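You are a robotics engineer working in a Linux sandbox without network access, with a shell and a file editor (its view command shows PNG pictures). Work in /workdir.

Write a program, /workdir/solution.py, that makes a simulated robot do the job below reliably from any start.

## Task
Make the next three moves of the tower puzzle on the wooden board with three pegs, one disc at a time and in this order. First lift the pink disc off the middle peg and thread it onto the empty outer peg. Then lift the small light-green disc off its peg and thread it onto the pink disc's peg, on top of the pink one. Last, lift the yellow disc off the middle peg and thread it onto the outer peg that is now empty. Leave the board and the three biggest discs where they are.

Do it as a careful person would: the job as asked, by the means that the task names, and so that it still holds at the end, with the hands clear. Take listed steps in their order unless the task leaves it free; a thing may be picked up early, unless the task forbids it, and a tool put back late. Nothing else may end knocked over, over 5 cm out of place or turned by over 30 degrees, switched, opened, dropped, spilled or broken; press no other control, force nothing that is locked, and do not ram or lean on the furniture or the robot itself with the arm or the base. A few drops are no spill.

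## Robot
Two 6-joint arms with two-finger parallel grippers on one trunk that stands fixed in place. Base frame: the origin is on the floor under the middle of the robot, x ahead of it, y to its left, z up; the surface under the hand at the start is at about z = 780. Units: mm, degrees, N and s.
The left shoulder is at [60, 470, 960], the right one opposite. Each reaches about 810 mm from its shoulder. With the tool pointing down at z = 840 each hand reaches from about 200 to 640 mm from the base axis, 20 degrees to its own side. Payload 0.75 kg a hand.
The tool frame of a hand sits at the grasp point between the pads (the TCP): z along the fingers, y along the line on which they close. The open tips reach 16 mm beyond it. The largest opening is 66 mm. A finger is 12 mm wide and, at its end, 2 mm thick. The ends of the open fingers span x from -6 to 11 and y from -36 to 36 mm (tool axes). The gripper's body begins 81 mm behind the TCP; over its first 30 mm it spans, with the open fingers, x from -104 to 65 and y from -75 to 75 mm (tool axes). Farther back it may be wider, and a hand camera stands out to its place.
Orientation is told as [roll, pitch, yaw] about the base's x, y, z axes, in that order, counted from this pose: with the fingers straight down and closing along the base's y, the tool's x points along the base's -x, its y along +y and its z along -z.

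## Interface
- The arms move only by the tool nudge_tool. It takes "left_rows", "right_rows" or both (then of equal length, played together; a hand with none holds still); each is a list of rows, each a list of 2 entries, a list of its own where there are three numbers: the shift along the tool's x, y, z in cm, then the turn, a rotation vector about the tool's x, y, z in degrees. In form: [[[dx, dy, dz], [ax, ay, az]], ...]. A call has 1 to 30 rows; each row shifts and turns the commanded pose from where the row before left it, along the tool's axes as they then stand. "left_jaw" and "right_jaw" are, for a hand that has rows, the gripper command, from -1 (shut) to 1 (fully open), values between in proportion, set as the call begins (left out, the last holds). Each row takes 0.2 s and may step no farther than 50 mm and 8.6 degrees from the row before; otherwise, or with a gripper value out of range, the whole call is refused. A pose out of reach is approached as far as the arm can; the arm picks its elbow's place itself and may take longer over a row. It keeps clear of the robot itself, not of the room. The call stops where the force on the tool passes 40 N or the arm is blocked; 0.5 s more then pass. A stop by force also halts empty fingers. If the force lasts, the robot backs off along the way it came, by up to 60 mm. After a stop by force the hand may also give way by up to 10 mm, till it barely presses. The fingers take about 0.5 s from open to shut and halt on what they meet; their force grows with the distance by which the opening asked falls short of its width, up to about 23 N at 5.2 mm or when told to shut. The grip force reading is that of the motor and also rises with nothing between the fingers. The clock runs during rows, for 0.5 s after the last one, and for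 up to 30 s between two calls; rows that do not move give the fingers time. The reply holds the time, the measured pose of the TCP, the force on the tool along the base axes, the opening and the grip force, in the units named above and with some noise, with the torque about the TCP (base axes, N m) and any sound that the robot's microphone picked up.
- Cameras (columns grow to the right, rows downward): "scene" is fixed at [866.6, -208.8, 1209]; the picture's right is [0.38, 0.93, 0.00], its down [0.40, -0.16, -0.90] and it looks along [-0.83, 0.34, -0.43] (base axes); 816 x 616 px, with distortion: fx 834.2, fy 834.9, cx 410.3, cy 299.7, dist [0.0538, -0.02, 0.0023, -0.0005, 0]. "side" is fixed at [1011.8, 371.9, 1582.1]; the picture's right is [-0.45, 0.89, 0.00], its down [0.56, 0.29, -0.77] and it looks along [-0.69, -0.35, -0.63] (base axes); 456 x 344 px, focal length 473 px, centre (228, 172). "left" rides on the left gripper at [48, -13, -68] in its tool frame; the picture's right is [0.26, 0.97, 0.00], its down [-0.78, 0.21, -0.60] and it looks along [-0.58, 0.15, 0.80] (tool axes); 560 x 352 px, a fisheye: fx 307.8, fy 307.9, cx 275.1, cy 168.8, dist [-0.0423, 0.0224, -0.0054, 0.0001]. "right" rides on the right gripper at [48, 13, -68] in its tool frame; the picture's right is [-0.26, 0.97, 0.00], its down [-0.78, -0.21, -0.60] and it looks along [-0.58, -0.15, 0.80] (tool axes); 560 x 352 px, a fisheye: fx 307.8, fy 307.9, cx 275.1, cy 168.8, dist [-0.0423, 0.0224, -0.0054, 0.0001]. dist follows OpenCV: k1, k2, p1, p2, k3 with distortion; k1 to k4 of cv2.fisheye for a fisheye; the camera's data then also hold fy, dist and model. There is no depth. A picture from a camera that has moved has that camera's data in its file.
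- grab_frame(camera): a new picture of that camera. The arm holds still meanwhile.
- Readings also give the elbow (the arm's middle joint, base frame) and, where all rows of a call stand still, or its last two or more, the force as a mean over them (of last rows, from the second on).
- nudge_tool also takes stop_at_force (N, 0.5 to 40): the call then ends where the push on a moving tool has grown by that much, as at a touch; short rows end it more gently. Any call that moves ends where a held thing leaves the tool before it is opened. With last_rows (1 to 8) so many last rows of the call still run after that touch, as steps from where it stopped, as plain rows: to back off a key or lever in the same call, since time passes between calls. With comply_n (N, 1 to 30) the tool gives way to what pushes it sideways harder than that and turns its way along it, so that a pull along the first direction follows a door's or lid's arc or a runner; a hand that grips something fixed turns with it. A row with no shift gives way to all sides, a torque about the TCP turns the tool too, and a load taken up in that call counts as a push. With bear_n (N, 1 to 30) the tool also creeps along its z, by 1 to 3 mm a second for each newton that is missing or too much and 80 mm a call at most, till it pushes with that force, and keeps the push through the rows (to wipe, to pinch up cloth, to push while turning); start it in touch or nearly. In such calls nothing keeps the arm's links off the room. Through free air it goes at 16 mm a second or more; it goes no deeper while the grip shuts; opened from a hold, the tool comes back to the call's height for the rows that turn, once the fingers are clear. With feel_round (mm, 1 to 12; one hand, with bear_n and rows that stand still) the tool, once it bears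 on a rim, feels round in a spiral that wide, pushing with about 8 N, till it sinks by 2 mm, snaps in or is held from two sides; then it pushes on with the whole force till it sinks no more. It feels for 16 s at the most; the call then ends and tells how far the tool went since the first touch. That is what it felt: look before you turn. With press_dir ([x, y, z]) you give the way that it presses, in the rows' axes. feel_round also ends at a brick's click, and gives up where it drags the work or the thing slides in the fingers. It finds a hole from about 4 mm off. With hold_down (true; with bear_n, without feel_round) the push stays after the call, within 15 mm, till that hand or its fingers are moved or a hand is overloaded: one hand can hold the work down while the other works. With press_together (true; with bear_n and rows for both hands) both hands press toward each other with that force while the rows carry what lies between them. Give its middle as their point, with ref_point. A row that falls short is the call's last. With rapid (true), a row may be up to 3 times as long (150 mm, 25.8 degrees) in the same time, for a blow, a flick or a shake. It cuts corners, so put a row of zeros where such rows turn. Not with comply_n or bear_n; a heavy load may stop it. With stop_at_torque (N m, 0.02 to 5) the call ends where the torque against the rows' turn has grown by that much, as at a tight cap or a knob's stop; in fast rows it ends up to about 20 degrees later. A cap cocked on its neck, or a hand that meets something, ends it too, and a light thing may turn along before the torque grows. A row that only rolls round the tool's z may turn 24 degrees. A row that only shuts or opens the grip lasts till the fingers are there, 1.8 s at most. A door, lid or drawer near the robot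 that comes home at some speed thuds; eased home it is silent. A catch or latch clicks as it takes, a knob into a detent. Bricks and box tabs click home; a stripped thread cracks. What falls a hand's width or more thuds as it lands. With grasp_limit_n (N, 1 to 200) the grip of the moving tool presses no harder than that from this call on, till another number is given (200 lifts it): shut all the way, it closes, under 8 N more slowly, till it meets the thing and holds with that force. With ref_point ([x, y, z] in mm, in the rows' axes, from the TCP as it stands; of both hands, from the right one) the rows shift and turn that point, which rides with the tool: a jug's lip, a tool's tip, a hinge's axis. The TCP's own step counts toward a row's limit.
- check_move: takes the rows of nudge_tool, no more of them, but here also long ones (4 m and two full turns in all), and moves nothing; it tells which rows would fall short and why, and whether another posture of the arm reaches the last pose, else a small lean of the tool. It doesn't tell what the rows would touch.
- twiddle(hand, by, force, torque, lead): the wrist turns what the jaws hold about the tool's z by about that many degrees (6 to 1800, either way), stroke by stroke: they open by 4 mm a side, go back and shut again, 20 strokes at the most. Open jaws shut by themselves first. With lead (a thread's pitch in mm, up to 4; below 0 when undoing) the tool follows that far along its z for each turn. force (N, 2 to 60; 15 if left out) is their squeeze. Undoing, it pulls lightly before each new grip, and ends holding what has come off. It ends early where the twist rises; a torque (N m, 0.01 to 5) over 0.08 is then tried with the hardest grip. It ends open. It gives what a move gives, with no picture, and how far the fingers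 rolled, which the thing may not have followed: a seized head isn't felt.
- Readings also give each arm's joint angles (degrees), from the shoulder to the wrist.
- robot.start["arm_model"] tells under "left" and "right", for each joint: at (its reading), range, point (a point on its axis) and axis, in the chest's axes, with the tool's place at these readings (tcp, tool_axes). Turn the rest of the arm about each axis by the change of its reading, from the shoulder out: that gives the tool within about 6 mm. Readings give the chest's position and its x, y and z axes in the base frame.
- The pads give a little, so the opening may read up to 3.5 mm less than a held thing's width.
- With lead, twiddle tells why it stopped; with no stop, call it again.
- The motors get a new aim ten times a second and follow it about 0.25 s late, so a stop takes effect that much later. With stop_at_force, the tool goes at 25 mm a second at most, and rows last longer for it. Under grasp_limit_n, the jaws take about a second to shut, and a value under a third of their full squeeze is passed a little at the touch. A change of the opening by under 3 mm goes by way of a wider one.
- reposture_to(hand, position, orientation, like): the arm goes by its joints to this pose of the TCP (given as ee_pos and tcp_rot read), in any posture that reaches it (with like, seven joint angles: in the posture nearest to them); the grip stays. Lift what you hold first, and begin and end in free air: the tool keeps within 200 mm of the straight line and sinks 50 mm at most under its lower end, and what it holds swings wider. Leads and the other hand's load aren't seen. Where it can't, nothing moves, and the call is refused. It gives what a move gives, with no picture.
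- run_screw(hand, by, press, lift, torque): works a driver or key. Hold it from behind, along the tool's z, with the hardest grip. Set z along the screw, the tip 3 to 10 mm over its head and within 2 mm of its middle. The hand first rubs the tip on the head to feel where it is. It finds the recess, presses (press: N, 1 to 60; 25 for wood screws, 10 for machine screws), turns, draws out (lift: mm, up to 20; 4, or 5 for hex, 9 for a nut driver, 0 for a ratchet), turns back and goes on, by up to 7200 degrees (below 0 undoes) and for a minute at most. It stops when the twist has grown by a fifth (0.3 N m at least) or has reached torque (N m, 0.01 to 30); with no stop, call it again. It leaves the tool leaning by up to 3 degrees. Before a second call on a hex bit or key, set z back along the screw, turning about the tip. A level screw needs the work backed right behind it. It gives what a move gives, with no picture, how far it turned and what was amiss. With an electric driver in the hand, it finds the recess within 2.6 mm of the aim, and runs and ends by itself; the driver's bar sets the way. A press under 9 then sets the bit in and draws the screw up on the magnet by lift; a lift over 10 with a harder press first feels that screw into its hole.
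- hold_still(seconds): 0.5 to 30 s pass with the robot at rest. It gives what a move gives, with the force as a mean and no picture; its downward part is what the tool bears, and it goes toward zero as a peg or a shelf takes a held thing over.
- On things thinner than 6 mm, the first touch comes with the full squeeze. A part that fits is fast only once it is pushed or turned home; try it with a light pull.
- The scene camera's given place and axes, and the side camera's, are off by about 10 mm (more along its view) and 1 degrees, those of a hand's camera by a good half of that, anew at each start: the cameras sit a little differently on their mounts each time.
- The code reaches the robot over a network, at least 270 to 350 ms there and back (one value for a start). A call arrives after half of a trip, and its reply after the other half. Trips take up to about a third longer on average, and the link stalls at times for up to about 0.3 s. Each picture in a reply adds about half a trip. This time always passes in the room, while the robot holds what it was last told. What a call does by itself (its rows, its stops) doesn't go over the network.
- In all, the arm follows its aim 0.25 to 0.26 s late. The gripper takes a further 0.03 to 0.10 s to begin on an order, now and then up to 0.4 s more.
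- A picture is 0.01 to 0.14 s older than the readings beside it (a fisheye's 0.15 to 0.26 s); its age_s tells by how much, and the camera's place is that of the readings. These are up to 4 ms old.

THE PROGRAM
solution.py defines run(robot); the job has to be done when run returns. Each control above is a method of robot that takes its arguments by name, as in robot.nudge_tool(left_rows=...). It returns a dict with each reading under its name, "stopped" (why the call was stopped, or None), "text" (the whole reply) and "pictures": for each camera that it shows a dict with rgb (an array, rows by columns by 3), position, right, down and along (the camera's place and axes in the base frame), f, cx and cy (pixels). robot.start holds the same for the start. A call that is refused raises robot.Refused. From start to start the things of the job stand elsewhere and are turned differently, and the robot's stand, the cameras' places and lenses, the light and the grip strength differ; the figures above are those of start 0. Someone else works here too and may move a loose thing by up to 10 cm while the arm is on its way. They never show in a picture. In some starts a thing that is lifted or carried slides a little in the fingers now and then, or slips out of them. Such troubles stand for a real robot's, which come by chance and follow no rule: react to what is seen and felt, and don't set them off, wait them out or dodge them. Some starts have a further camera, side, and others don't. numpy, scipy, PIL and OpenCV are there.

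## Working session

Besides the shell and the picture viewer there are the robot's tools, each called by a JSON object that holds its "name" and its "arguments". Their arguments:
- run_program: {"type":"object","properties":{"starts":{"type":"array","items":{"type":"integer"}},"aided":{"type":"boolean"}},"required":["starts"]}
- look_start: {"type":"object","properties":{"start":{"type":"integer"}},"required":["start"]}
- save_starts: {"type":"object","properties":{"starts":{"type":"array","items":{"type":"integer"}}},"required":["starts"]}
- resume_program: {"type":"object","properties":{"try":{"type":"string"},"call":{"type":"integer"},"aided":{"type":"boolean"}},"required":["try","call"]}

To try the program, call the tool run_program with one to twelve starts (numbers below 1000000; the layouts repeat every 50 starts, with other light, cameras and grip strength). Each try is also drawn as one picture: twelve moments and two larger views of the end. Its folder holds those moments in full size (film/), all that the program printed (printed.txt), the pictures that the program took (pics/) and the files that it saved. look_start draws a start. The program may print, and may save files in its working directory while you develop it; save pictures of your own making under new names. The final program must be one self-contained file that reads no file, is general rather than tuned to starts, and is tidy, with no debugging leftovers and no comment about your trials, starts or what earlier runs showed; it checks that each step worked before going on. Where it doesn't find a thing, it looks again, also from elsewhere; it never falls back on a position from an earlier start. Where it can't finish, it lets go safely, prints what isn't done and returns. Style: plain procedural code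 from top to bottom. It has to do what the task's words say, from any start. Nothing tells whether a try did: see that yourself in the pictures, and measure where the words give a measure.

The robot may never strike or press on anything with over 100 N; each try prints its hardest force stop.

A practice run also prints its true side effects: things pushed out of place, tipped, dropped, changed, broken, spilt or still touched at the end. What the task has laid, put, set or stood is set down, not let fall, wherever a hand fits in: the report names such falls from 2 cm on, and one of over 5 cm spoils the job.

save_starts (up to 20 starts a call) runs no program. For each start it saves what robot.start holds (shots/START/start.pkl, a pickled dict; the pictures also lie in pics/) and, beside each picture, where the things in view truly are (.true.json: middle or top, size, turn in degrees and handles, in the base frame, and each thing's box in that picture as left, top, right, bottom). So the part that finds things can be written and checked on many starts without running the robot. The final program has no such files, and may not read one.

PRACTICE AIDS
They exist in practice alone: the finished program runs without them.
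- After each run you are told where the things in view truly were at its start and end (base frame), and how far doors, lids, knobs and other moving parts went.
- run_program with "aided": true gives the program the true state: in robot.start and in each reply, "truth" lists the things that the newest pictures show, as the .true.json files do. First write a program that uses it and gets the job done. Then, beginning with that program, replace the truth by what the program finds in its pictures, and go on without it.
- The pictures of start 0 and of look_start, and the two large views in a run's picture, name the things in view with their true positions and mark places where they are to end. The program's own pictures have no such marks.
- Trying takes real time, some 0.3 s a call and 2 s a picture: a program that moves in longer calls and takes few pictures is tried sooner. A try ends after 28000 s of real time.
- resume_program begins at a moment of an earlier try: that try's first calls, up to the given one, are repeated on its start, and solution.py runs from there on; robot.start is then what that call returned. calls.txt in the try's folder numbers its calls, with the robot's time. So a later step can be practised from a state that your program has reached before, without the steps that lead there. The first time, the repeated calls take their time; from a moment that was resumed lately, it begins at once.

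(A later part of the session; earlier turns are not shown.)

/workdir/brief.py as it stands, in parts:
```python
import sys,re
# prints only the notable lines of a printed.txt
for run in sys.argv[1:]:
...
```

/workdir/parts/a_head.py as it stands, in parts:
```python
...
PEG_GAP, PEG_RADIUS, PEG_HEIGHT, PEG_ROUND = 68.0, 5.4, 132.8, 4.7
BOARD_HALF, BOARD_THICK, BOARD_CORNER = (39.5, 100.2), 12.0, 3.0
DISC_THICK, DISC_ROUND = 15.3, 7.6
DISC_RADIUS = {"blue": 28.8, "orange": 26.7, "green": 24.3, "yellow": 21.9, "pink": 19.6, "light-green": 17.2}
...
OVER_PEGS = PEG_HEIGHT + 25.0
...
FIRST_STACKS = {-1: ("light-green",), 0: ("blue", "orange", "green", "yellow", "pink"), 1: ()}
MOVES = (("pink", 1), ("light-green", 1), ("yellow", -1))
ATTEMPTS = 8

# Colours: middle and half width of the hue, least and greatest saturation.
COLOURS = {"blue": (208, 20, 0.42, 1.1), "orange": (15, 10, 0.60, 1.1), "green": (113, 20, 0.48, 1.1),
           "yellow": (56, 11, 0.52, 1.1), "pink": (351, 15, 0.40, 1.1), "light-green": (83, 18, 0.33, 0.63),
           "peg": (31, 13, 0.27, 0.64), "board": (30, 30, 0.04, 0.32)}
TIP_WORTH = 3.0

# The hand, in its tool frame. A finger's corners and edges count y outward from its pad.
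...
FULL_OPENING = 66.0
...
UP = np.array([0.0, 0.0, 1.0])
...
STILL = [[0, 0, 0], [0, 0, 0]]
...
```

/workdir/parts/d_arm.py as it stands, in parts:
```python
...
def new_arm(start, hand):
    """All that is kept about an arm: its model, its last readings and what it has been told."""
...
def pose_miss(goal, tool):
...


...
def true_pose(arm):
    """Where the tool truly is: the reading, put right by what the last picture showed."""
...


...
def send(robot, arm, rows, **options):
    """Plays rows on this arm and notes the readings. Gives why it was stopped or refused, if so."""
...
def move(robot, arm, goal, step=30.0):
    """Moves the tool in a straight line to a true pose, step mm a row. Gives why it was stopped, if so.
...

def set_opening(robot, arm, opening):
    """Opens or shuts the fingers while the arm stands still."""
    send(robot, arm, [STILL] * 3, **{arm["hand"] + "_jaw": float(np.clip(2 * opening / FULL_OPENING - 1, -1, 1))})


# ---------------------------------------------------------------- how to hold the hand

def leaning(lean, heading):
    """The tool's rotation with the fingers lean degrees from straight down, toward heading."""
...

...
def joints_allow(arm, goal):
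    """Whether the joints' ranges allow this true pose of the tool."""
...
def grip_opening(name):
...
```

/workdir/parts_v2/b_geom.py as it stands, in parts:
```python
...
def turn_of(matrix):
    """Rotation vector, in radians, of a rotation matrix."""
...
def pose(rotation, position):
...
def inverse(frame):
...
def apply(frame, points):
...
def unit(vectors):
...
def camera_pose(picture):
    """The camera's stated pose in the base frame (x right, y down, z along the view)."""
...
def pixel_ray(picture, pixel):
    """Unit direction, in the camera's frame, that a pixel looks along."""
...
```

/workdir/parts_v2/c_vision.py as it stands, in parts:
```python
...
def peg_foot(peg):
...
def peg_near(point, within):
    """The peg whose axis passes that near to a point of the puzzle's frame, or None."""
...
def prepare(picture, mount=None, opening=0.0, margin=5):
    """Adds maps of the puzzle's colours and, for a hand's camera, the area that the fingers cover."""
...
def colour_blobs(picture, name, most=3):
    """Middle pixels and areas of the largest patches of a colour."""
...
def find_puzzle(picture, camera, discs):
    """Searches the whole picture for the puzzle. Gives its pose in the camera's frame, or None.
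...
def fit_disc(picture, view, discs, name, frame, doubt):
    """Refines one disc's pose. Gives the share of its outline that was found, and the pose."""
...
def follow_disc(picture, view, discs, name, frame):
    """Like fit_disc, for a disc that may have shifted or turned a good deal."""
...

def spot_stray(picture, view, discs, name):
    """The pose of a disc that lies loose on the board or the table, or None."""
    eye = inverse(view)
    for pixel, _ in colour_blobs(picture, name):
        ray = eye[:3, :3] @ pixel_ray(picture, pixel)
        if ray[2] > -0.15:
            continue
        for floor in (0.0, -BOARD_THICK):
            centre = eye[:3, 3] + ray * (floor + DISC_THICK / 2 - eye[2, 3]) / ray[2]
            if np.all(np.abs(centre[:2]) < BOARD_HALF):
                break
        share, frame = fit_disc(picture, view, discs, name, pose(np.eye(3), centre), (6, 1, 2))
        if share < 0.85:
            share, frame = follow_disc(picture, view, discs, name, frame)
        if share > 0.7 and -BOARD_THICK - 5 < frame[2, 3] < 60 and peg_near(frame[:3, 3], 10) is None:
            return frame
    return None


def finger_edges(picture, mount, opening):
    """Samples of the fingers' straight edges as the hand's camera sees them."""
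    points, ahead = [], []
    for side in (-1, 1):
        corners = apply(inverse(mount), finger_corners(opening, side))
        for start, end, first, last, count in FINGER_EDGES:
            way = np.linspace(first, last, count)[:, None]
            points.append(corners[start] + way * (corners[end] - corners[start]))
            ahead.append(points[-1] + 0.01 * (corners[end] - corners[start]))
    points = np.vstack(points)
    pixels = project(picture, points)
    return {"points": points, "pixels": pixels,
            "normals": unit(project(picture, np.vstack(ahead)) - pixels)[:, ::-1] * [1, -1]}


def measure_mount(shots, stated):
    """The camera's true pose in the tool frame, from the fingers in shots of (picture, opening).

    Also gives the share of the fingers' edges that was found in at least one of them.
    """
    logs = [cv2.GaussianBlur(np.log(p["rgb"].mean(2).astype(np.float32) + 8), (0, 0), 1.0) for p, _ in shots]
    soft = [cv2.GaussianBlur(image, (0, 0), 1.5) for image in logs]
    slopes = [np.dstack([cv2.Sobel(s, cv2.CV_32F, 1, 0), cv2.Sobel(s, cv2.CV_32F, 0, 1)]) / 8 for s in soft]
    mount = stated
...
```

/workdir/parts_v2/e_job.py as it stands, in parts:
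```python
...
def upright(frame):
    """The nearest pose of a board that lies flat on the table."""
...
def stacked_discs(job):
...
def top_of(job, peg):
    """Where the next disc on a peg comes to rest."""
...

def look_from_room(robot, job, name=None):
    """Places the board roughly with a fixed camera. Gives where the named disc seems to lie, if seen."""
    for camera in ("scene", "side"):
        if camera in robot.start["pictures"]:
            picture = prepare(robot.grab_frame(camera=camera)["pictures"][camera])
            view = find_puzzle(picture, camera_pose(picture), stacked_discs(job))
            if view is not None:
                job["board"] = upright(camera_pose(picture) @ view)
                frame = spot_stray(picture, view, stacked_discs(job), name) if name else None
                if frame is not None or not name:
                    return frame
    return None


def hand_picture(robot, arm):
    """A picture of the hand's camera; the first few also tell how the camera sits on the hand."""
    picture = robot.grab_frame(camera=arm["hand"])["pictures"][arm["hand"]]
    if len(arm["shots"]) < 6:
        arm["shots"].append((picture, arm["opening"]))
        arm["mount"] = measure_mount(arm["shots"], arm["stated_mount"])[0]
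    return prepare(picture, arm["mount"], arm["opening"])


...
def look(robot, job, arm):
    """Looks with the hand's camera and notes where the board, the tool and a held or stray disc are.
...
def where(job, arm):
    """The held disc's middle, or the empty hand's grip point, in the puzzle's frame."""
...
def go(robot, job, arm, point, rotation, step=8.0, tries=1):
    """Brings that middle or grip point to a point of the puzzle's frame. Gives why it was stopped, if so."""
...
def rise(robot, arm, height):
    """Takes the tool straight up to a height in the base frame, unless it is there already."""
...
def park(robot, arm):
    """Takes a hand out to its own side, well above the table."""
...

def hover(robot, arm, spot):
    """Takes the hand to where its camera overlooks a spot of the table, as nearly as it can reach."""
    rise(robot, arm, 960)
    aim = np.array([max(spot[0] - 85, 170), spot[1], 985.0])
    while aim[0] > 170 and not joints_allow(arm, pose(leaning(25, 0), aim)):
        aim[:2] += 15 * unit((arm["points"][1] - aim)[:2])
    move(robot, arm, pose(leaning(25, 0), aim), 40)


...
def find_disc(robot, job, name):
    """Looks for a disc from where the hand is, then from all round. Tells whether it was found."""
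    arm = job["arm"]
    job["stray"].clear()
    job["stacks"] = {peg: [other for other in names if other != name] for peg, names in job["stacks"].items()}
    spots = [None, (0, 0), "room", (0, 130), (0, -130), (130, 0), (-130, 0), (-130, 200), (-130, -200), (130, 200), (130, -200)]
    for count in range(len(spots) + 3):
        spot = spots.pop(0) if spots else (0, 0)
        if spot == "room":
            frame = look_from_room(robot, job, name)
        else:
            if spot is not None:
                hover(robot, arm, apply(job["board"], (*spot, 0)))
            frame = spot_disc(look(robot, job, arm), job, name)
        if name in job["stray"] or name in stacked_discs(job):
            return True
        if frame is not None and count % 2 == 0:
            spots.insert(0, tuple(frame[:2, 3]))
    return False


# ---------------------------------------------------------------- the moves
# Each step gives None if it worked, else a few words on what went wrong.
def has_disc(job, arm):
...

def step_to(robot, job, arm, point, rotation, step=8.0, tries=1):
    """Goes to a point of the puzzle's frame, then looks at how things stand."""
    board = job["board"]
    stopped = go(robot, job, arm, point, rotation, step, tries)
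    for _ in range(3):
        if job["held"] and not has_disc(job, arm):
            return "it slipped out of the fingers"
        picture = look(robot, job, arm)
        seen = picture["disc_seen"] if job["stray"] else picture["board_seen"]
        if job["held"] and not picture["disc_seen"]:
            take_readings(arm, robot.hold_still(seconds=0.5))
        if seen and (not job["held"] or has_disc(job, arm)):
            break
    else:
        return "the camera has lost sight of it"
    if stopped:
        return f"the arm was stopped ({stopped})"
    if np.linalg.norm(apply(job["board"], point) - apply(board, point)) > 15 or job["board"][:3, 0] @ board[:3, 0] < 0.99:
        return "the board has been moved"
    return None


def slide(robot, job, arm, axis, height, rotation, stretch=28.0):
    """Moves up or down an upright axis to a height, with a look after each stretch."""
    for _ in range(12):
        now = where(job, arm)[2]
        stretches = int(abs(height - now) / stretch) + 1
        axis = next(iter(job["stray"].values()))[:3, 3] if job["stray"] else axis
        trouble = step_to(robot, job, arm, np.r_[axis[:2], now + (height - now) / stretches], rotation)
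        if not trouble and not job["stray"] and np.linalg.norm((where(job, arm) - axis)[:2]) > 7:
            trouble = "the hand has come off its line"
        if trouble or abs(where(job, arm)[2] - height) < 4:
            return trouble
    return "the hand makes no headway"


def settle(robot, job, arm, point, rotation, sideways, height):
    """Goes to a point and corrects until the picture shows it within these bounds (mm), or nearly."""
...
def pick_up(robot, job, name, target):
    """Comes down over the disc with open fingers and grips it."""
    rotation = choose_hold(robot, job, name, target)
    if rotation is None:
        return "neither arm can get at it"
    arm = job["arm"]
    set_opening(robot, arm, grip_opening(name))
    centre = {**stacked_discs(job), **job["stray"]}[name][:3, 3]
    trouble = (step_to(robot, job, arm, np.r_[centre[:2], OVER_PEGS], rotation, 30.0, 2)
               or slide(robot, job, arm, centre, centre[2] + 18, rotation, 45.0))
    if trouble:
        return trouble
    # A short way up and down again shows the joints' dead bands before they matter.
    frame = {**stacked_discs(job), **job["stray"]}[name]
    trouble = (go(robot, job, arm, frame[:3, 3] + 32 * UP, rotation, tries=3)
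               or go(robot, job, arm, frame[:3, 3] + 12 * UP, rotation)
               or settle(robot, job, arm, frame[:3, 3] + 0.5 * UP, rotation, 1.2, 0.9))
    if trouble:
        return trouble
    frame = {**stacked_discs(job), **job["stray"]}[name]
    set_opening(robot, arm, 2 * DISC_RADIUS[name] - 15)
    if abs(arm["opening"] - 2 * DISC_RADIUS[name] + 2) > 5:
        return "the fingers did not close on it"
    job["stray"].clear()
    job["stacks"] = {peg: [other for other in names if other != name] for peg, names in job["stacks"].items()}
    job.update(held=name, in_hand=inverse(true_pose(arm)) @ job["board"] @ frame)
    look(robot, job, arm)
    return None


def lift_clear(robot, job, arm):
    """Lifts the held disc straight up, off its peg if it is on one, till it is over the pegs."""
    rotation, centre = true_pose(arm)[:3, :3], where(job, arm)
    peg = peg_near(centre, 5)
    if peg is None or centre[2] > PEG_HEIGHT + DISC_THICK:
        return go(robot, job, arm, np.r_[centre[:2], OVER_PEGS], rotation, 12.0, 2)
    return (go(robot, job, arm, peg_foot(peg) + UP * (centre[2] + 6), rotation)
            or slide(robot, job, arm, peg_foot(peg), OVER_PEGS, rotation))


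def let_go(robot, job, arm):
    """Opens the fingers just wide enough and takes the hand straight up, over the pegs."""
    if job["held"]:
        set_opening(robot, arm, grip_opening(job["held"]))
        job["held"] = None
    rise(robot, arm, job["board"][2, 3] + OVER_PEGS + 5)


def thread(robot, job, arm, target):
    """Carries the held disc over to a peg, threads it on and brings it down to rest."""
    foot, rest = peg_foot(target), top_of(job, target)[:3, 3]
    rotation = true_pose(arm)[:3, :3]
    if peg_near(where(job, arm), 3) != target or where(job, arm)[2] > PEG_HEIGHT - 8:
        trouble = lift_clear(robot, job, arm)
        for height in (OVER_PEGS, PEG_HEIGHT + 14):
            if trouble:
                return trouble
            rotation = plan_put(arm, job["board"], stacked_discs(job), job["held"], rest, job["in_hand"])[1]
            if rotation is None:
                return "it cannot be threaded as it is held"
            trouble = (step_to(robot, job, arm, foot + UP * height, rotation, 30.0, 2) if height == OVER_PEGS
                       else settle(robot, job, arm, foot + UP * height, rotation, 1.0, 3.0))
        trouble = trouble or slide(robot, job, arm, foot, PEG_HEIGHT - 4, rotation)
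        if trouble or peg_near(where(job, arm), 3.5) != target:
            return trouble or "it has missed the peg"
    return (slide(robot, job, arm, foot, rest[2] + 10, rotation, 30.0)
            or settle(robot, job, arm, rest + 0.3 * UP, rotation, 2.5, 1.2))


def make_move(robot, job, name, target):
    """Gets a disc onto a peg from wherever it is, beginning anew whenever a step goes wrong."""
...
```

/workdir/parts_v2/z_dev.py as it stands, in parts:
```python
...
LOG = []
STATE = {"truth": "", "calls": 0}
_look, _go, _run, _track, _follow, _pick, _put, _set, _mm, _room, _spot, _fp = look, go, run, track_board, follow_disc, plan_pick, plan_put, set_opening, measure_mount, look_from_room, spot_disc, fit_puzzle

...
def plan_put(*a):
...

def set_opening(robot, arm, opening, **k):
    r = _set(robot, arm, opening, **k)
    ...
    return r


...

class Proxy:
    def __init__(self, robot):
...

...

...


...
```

```bash
cd /workdir && python3 - <<'E'
s=open('parts/e_job.py').read()
def cut(s,a,b,new):
    i=s.index(a); j=s.index(b,i) if b else len(s)
    return s[:i]+new+s[j:]
s=cut(s,'def look_from_room','def hand_picture','''def room_view(robot, job, camera):
    """A new picture of a fixed camera and the puzzle's pose in it, or None if it does not show the puzzle."""
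    if camera not in robot.start["pictures"]:
        return None
    picture = prepare(robot.grab_frame(camera=camera)["pictures"][camera])
    picture["view"] = find_puzzle(picture, camera_pose(picture), stacked_discs(job))
    return None if picture["view"] is None else picture


def place_board_roughly(robot, job):
    picture = room_view(robot, job, "scene") or room_view(robot, job, "side")
    if picture:
        job["board"] = upright(camera_pose(picture) @ picture["view"])


''')
s=cut(s,'def hover','# ---------------------------------------------------------------- the moves','''def look_over(robot, job, arm, spot):
    """Looks at a spot of the table (base frame) from above, from as near to it as the hand can get."""
    rise(robot, arm, 960)
    aim = pose(leaning(18, 0), [max(spot[0] - 90, 160), spot[1], 985.0])
    while aim[0, 3] >= 160 and not joints_allow(arm, aim):
        aim[:2, 3] += 15 * unit((arm["points"][1] - aim[:3, 3])[:2])
    if np.abs(pose_miss(aim, true_pose(arm)) * [1, 1, 1, 200, 200, 200]).max() > 25:
        move(robot, arm, aim, 40)
    return look(robot, job, arm)


def survey(robot, job, arm):
    """A picture of the whole board, sought where it seems to be and then elsewhere; None if there is none."""
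    for spot in (None, None, (300, 0), (300, 170 * arm["side"]), (300, -170 * arm["side"]), (450, 0), None):
        if spot is not None or job["board"] is not None:
            picture = look_over(robot, job, arm, job["board"][:2, 3] if spot is None else spot)
            if picture["board_seen"]:
                off_middle = np.linalg.norm(where(job, arm)[:2] - (-90, 0)) > 50
                closer = look_over(robot, job, arm, job["board"][:2, 3]) if off_middle else picture
                if closer["board_seen"]:
                    return closer
        place_board_roughly(robot, job)
    return None


def change_arm(robot, job, arm):
    """Makes this arm the one that works, with the other out of its way. Tells whether it sees the board."""
    park(robot, next(other for other in job["arms"] if other is not arm))
    job["arm"] = arm
    return survey(robot, job, arm) is not None


def forget_disc(job, name):
    job["stray"].clear()
    job["stacks"] = {peg: [other for other in names if other != name] for peg, names in job["stacks"].items()}


def spot_on_stack(picture, job, name):
    """Tells whether a picture of the board shows the disc on top of a stack, and notes it there if so."""
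    shares = {peg: fit_disc(picture, picture["view"], stacked_discs(job), name, top_of(job, peg), (1, 0.5, 1))[0]
              for peg in job["stacks"]}
    peg = max(shares, key=shares.get)
    if shares[peg] > 0.6:
        job["stacks"][peg].append(name)
    return shares[peg] > 0.6


def find_disc(robot, job, name):
    """Looks for a disc on the pegs, then on the board and all round it. Tells whether it was found."""
    arm = job["arm"]
    forget_disc(job, name)
    set_opening(robot, arm, FULL_OPENING)
    picture = survey(robot, job, arm)
    for spot in SEARCH_SPOTS if picture else ():
        if isinstance(spot, str):
            picture = room_view(robot, job, spot)
        elif spot is not None:
            picture = look_over(robot, job, arm, apply(job["board"], (*spot, 0)))
        if picture and picture.get("board_seen") and spot_on_stack(picture, job, name):
            return True
        frame = spot_stray(picture, picture["view"], stacked_discs(job), name) if picture else None
        if frame is not None:
            picture = look_over(robot, job, arm, apply(job["board"], frame[:3, 3]))
            frame = spot_stray(picture, picture["view"], stacked_discs(job), name)
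        if frame is not None:
            job["stray"][name] = frame
            return True
    return False


''')
s=cut(s,'def step_to','def slide','''def on_peg(job, arm):
    """The peg that passes through the held disc, or None."""
    centre = where(job, arm)
    return peg_near(centre, 4) if centre[2] < PEG_HEIGHT - 3 else None


def step_to(robot, job, arm, point, rotation, step=8.0, tries=1):
    """Goes to a point of the puzzle's frame, then looks at how things stand."""
    board = job["board"]
    stopped = go(robot, job, arm, point, rotation, step, tries)
    for _ in range(2):
        if job["held"] and not has_disc(job, arm):
            return "it slipped out of the fingers"
        picture = look(robot, job, arm)
        seen = picture["disc_seen"] if job["stray"] else picture["board_seen"]
        if job["held"] and not picture["disc_seen"]:
            send(robot, arm, [STILL])
        if seen and (not job["held"] or has_disc(job, arm)):
            break
    else:
        return "the camera has lost sight of it"
    if stopped:
        return f"the arm was stopped ({stopped})"
    if np.linalg.norm(apply(job["board"], point) - apply(board, point)) > 20 or job["board"][:3, 0] @ board[:3, 0] < 0.99:
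        return "the board has been moved"
    return None


def cross_over(robot, job, arm, point, rotation):
    """Crosses over the pegs to above a point: the higher, the more the hand has to turn on the way."""
    def turning():
        return np.degrees(np.linalg.norm(turn_of(rotation @ true_pose(arm)[:3, :3].T)))

    if turning() > 100:
        look_over(robot, job, arm, job["board"][:2, 3])
    return step_to(robot, job, arm, np.r_[point[:2], OVER_PEGS + 0.15 * max(turning() - 30, 0)], rotation, 30.0, 2)


''')
s=s.replace('''    trouble = (step_to(robot, job, arm, np.r_[centre[:2], OVER_PEGS], rotation, 30.0, 2)
               or slide(robot, job, arm, centre, centre[2] + 18, rotation, 45.0))
''','''    trouble = (cross_over(robot, job, arm, centre, rotation)
               or slide(robot, job, arm, centre, centre[2] + 18, rotation, 45.0))
''')
s=s.replace('''    job["stray"].clear()
    job["stacks"] = {peg: [other for other in names if other != name] for peg, names in job["stacks"].items()}
    job.update(held''','''    forget_disc(job, name)
    job.update(held''')
s=cut(s,'def lift_clear',None,'''def lift_clear(robot, job, arm):
    """Lifts the held disc straight up, off its peg if it is on one, till it is over the pegs."""
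    rotation, centre, peg = true_pose(arm)[:3, :3], where(job, arm), on_peg(job, arm)
    if peg is None:
        return go(robot, job, arm, np.r_[centre[:2], max(centre[2], OVER_PEGS)], rotation, 12.0, 2)
    return (go(robot, job, arm, peg_foot(peg) + UP * (centre[2] + 6), rotation)
            or slide(robot, job, arm, peg_foot(peg), OVER_PEGS, rotation))


def thread(robot, job, arm, target):
    """Carries the held disc over to a peg, threads it on and brings it down to rest."""
    foot, rest = peg_foot(target), top_of(job, target)[:3, 3]
    rotation = true_pose(arm)[:3, :3]
    if on_peg(job, arm) != target:
        trouble = lift_clear(robot, job, arm)
        for over_tip in (False, True):
            if trouble:
                return trouble
            rotation = plan_put(arm, job["board"], stacked_discs(job), job["held"], rest, job["in_hand"])[1]
            if rotation is None:
                return "it cannot be threaded as it is held"
            trouble = (settle(robot, job, arm, foot + UP * (PEG_HEIGHT + 14), rotation, 1.0, 3.0) if over_tip
                       else cross_over(robot, job, arm, foot, rotation))
        trouble = trouble or slide(robot, job, arm, foot, PEG_HEIGHT - 8, rotation)
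        if trouble or on_peg(job, arm) != target:
            return trouble or "it has missed the peg"
    return (slide(robot, job, arm, foot, rest[2] + 10, rotation, 30.0)
            or settle(robot, job, arm, rest + 0.3 * UP, rotation, 2.5, 1.2))


def lay_aside(robot, job, arm):
    """Lowers the held disc: down its peg if it is on one, else onto the table beside the board."""
    name, peg = job["held"], on_peg(job, arm)
    if peg is not None:
        go(robot, job, arm, top_of(job, peg)[:3, 3] + UP, true_pose(arm)[:3, :3], tries=2)
        return
    rests = [np.r_[spot, DISC_THICK / 2 - BOARD_THICK + 2] for spot in FREE_SPOTS]
    holds = [plan_put(arm, job["board"], stacked_discs(job), name, rest, job["in_hand"], range(-60, 61, 15)) for rest in rests]
    best = np.argmin([cost for cost, _ in holds])
    rest, rotation = rests[best], holds[best][1] if holds[best][1] is not None else leaning(20, 0)
    tilt = np.linalg.norm((rotation @ job["in_hand"][:3, 2])[:2])
    rise(robot, arm, job["board"][2, 3] + OVER_PEGS)
    cross_over(robot, job, arm, rest, rotation)
    for height in (90, 30, rest[2] + tilt * (DISC_RADIUS[name] - DISC_ROUND)):
        if has_disc(job, arm):
            step_to(robot, job, arm, np.r_[rest[:2], height], rotation, tries=2)


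def let_go(robot, job, arm, name):
    """Opens the fingers just wide enough and takes the hand straight up, over the pegs."""
    set_opening(robot, arm, grip_opening(name))
    job["held"] = None
    rise(robot, arm, job["board"][2, 3] + OVER_PEGS + 5)


def make_move(robot, job, name, target):
    """Gets a disc onto a peg from wherever it is, beginning anew whenever a step goes wrong."""
    trouble = None
    for attempt in range(ATTEMPTS + 1):
        if not find_disc(robot, job, name):
            return "it is nowhere to be seen"
        if name in job["stacks"][target]:
            return None
        if attempt == ATTEMPTS:
            break
        trouble = pick_up(robot, job, name, target) or thread(robot, job, job["arm"], target)
        arm = job["arm"]
        for last_resort in (False, True):
            if trouble:
                print(f"The {name} disc: {trouble}.")
            if not (trouble and job["held"] and has_disc(job, arm)):
                break
            if on_peg(job, arm) is None:
                survey(robot, job, arm)
            trouble = lay_aside(robot, job, arm) if last_resort else thread(robot, job, arm, target)
        let_go(robot, job, arm, name)
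    return trouble or "it does not get onto its peg"


def run(robot):
    job = {"stacks": {peg: list(names) for peg, names in FIRST_STACKS.items()}, "stray": {}, "held": None, "board": None,
           "arms": [new_arm(robot.start, hand) for hand in ("left", "right")]}
    place_board_roughly(robot, job)
    left_first = job["board"] is not None and apply(job["board"], peg_foot(0.5))[1] > 0
    if not change_arm(robot, job, job["arms"][0 if left_first else 1]):
        print("Not done: the puzzle is nowhere to be seen, so no disc was moved.")
        return
    for number, (name, target) in enumerate(MOVES):
        trouble = make_move(robot, job, name, target)
        if trouble:
            print(f"Not done: {', '.join(disc for disc, _ in MOVES[number:])}. The {name} disc: {trouble}.")
            break
    else:
        print("All three moves are made.")
    park(robot, job["arm"])
''')
open('parts/e_job.py','w').write(s)

s=open('parts/a_head.py').read()
s=s.replace('''ATTEMPTS = 8
''','''ATTEMPTS = 8

# In the puzzle's frame: where a lost disc is looked for (the board's picture, the fixed cameras, then
# spots of the table), and where a disc may be laid aside.
SEARCH_SPOTS = (None, "scene", "side", (0, 120), (0, -120), (110, 0), (-110, 0), (0, 0),
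                (-110, 220), (-110, -220), (110, 220), (110, -220), (-220, 0), (220, 0))
FREE_SPOTS = ((-85, -60), (-85, 60), (0, -150), (0, 150), (85, -60), (85, 60))
''')
open('parts/a_head.py','w').write(s)

s=open('parts/c_vision.py').read()
s=cut(s,'def spot_stray','def finger_edges','''def spot_stray(picture, view, discs, name):
    """The pose of a disc that lies loose on the board or the table, or None."""
    eye, best = inverse(view), (0.7, None)
    for pixel, _ in colour_blobs(picture, name, 4):
        ray = eye[:3, :3] @ pixel_ray(picture, pixel)
        for floor in (0.0, -BOARD_THICK):
            centre = eye[:3, 3] + ray * (floor + DISC_THICK / 2 - eye[2, 3]) / min(ray[2], -0.01)
            if np.all(np.abs(centre[:2]) < BOARD_HALF):
                break
        if np.linalg.norm(centre) > 400:
            continue
        share, frame = fit_disc(picture, view, discs, name, pose(np.eye(3), centre), (6, 1, 2))
        if share < 0.85:
            share, frame = follow_disc(picture, view, discs, name, frame)
        highest = 75 if np.all(np.abs(frame[:2, 3]) < np.array(BOARD_HALF) + 15) else 20
        share -= np.linalg.norm(centre) / 2500
        if share > best[0] and -BOARD_THICK - 5 < frame[2, 3] < highest and peg_near(frame[:3, 3], 10) is None:
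            best = (share, frame)
    return best[1]


''')
open('parts/c_vision.py','w').write(s)

s=open('parts/z_dev.py').read()
s=s.replace("_room, _spot, _fp = look, go, run, track_board, follow_disc, plan_pick, plan_put, set_opening, measure_mount, look_from_room, spot_disc, fit_puzzle","_room, _spot, _fp = look, go, run, track_board, follow_disc, plan_pick, plan_put, set_opening, measure_mount, room_view, spot_stray, fit_puzzle\n_print = print\nLINES = []\n\n\ndef print(*a):\n    text = ' '.join(map(str, a)); LINES.append(text)\n    if text.startswith(('The ', 'Not done', 'All ', 'Traceback', 'real')):\n        _print('#%d' % STATE['calls'], text)")
s=cut(s,'def set_opening','def measure_mount','''def set_opening(robot, arm, opening):
    _set(robot, arm, opening); r = LOG[-1][2]
    print("jaw %.1f -> %.1f" % (opening, arm["opening"]), r[arm["hand"] + "_gripper_force"], "t", r["clock"])


''')
s=cut(s,'def look_from_room','class Proxy','''def room_view(robot, job, camera):
    r = _room(robot, job, camera)
    b = None if r is None else camera_pose(r) @ r["view"]
    print("room", camera, None if r is None else (b[:2, 3], np.degrees(turn_of(b[:3, :3]))[2].round(1)), STATE["truth"]); STATE["truth"] = ""
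    return r


def spot_stray(picture, view, discs, name):
    r = _spot(picture, view, discs, name)
    print("SPOT", name, None if r is None else (r[:3, 3], r[:3, 2]))
    return r


''')
s+='''    open("trace.txt", "w").write("\\n".join(LINES) + "\\n")
'''
open('parts/z_dev.py','w').write(s)
s=open('brief.py').read().replace('printed.txt','trace.txt'); open('brief.py','w').write(s)
E
python3 build.py solution.py && python3 -m pyflakes solution.py 2>&1 | head; python3 -c "import solution"
```

```text
python3.13: No module named pyflakes
```

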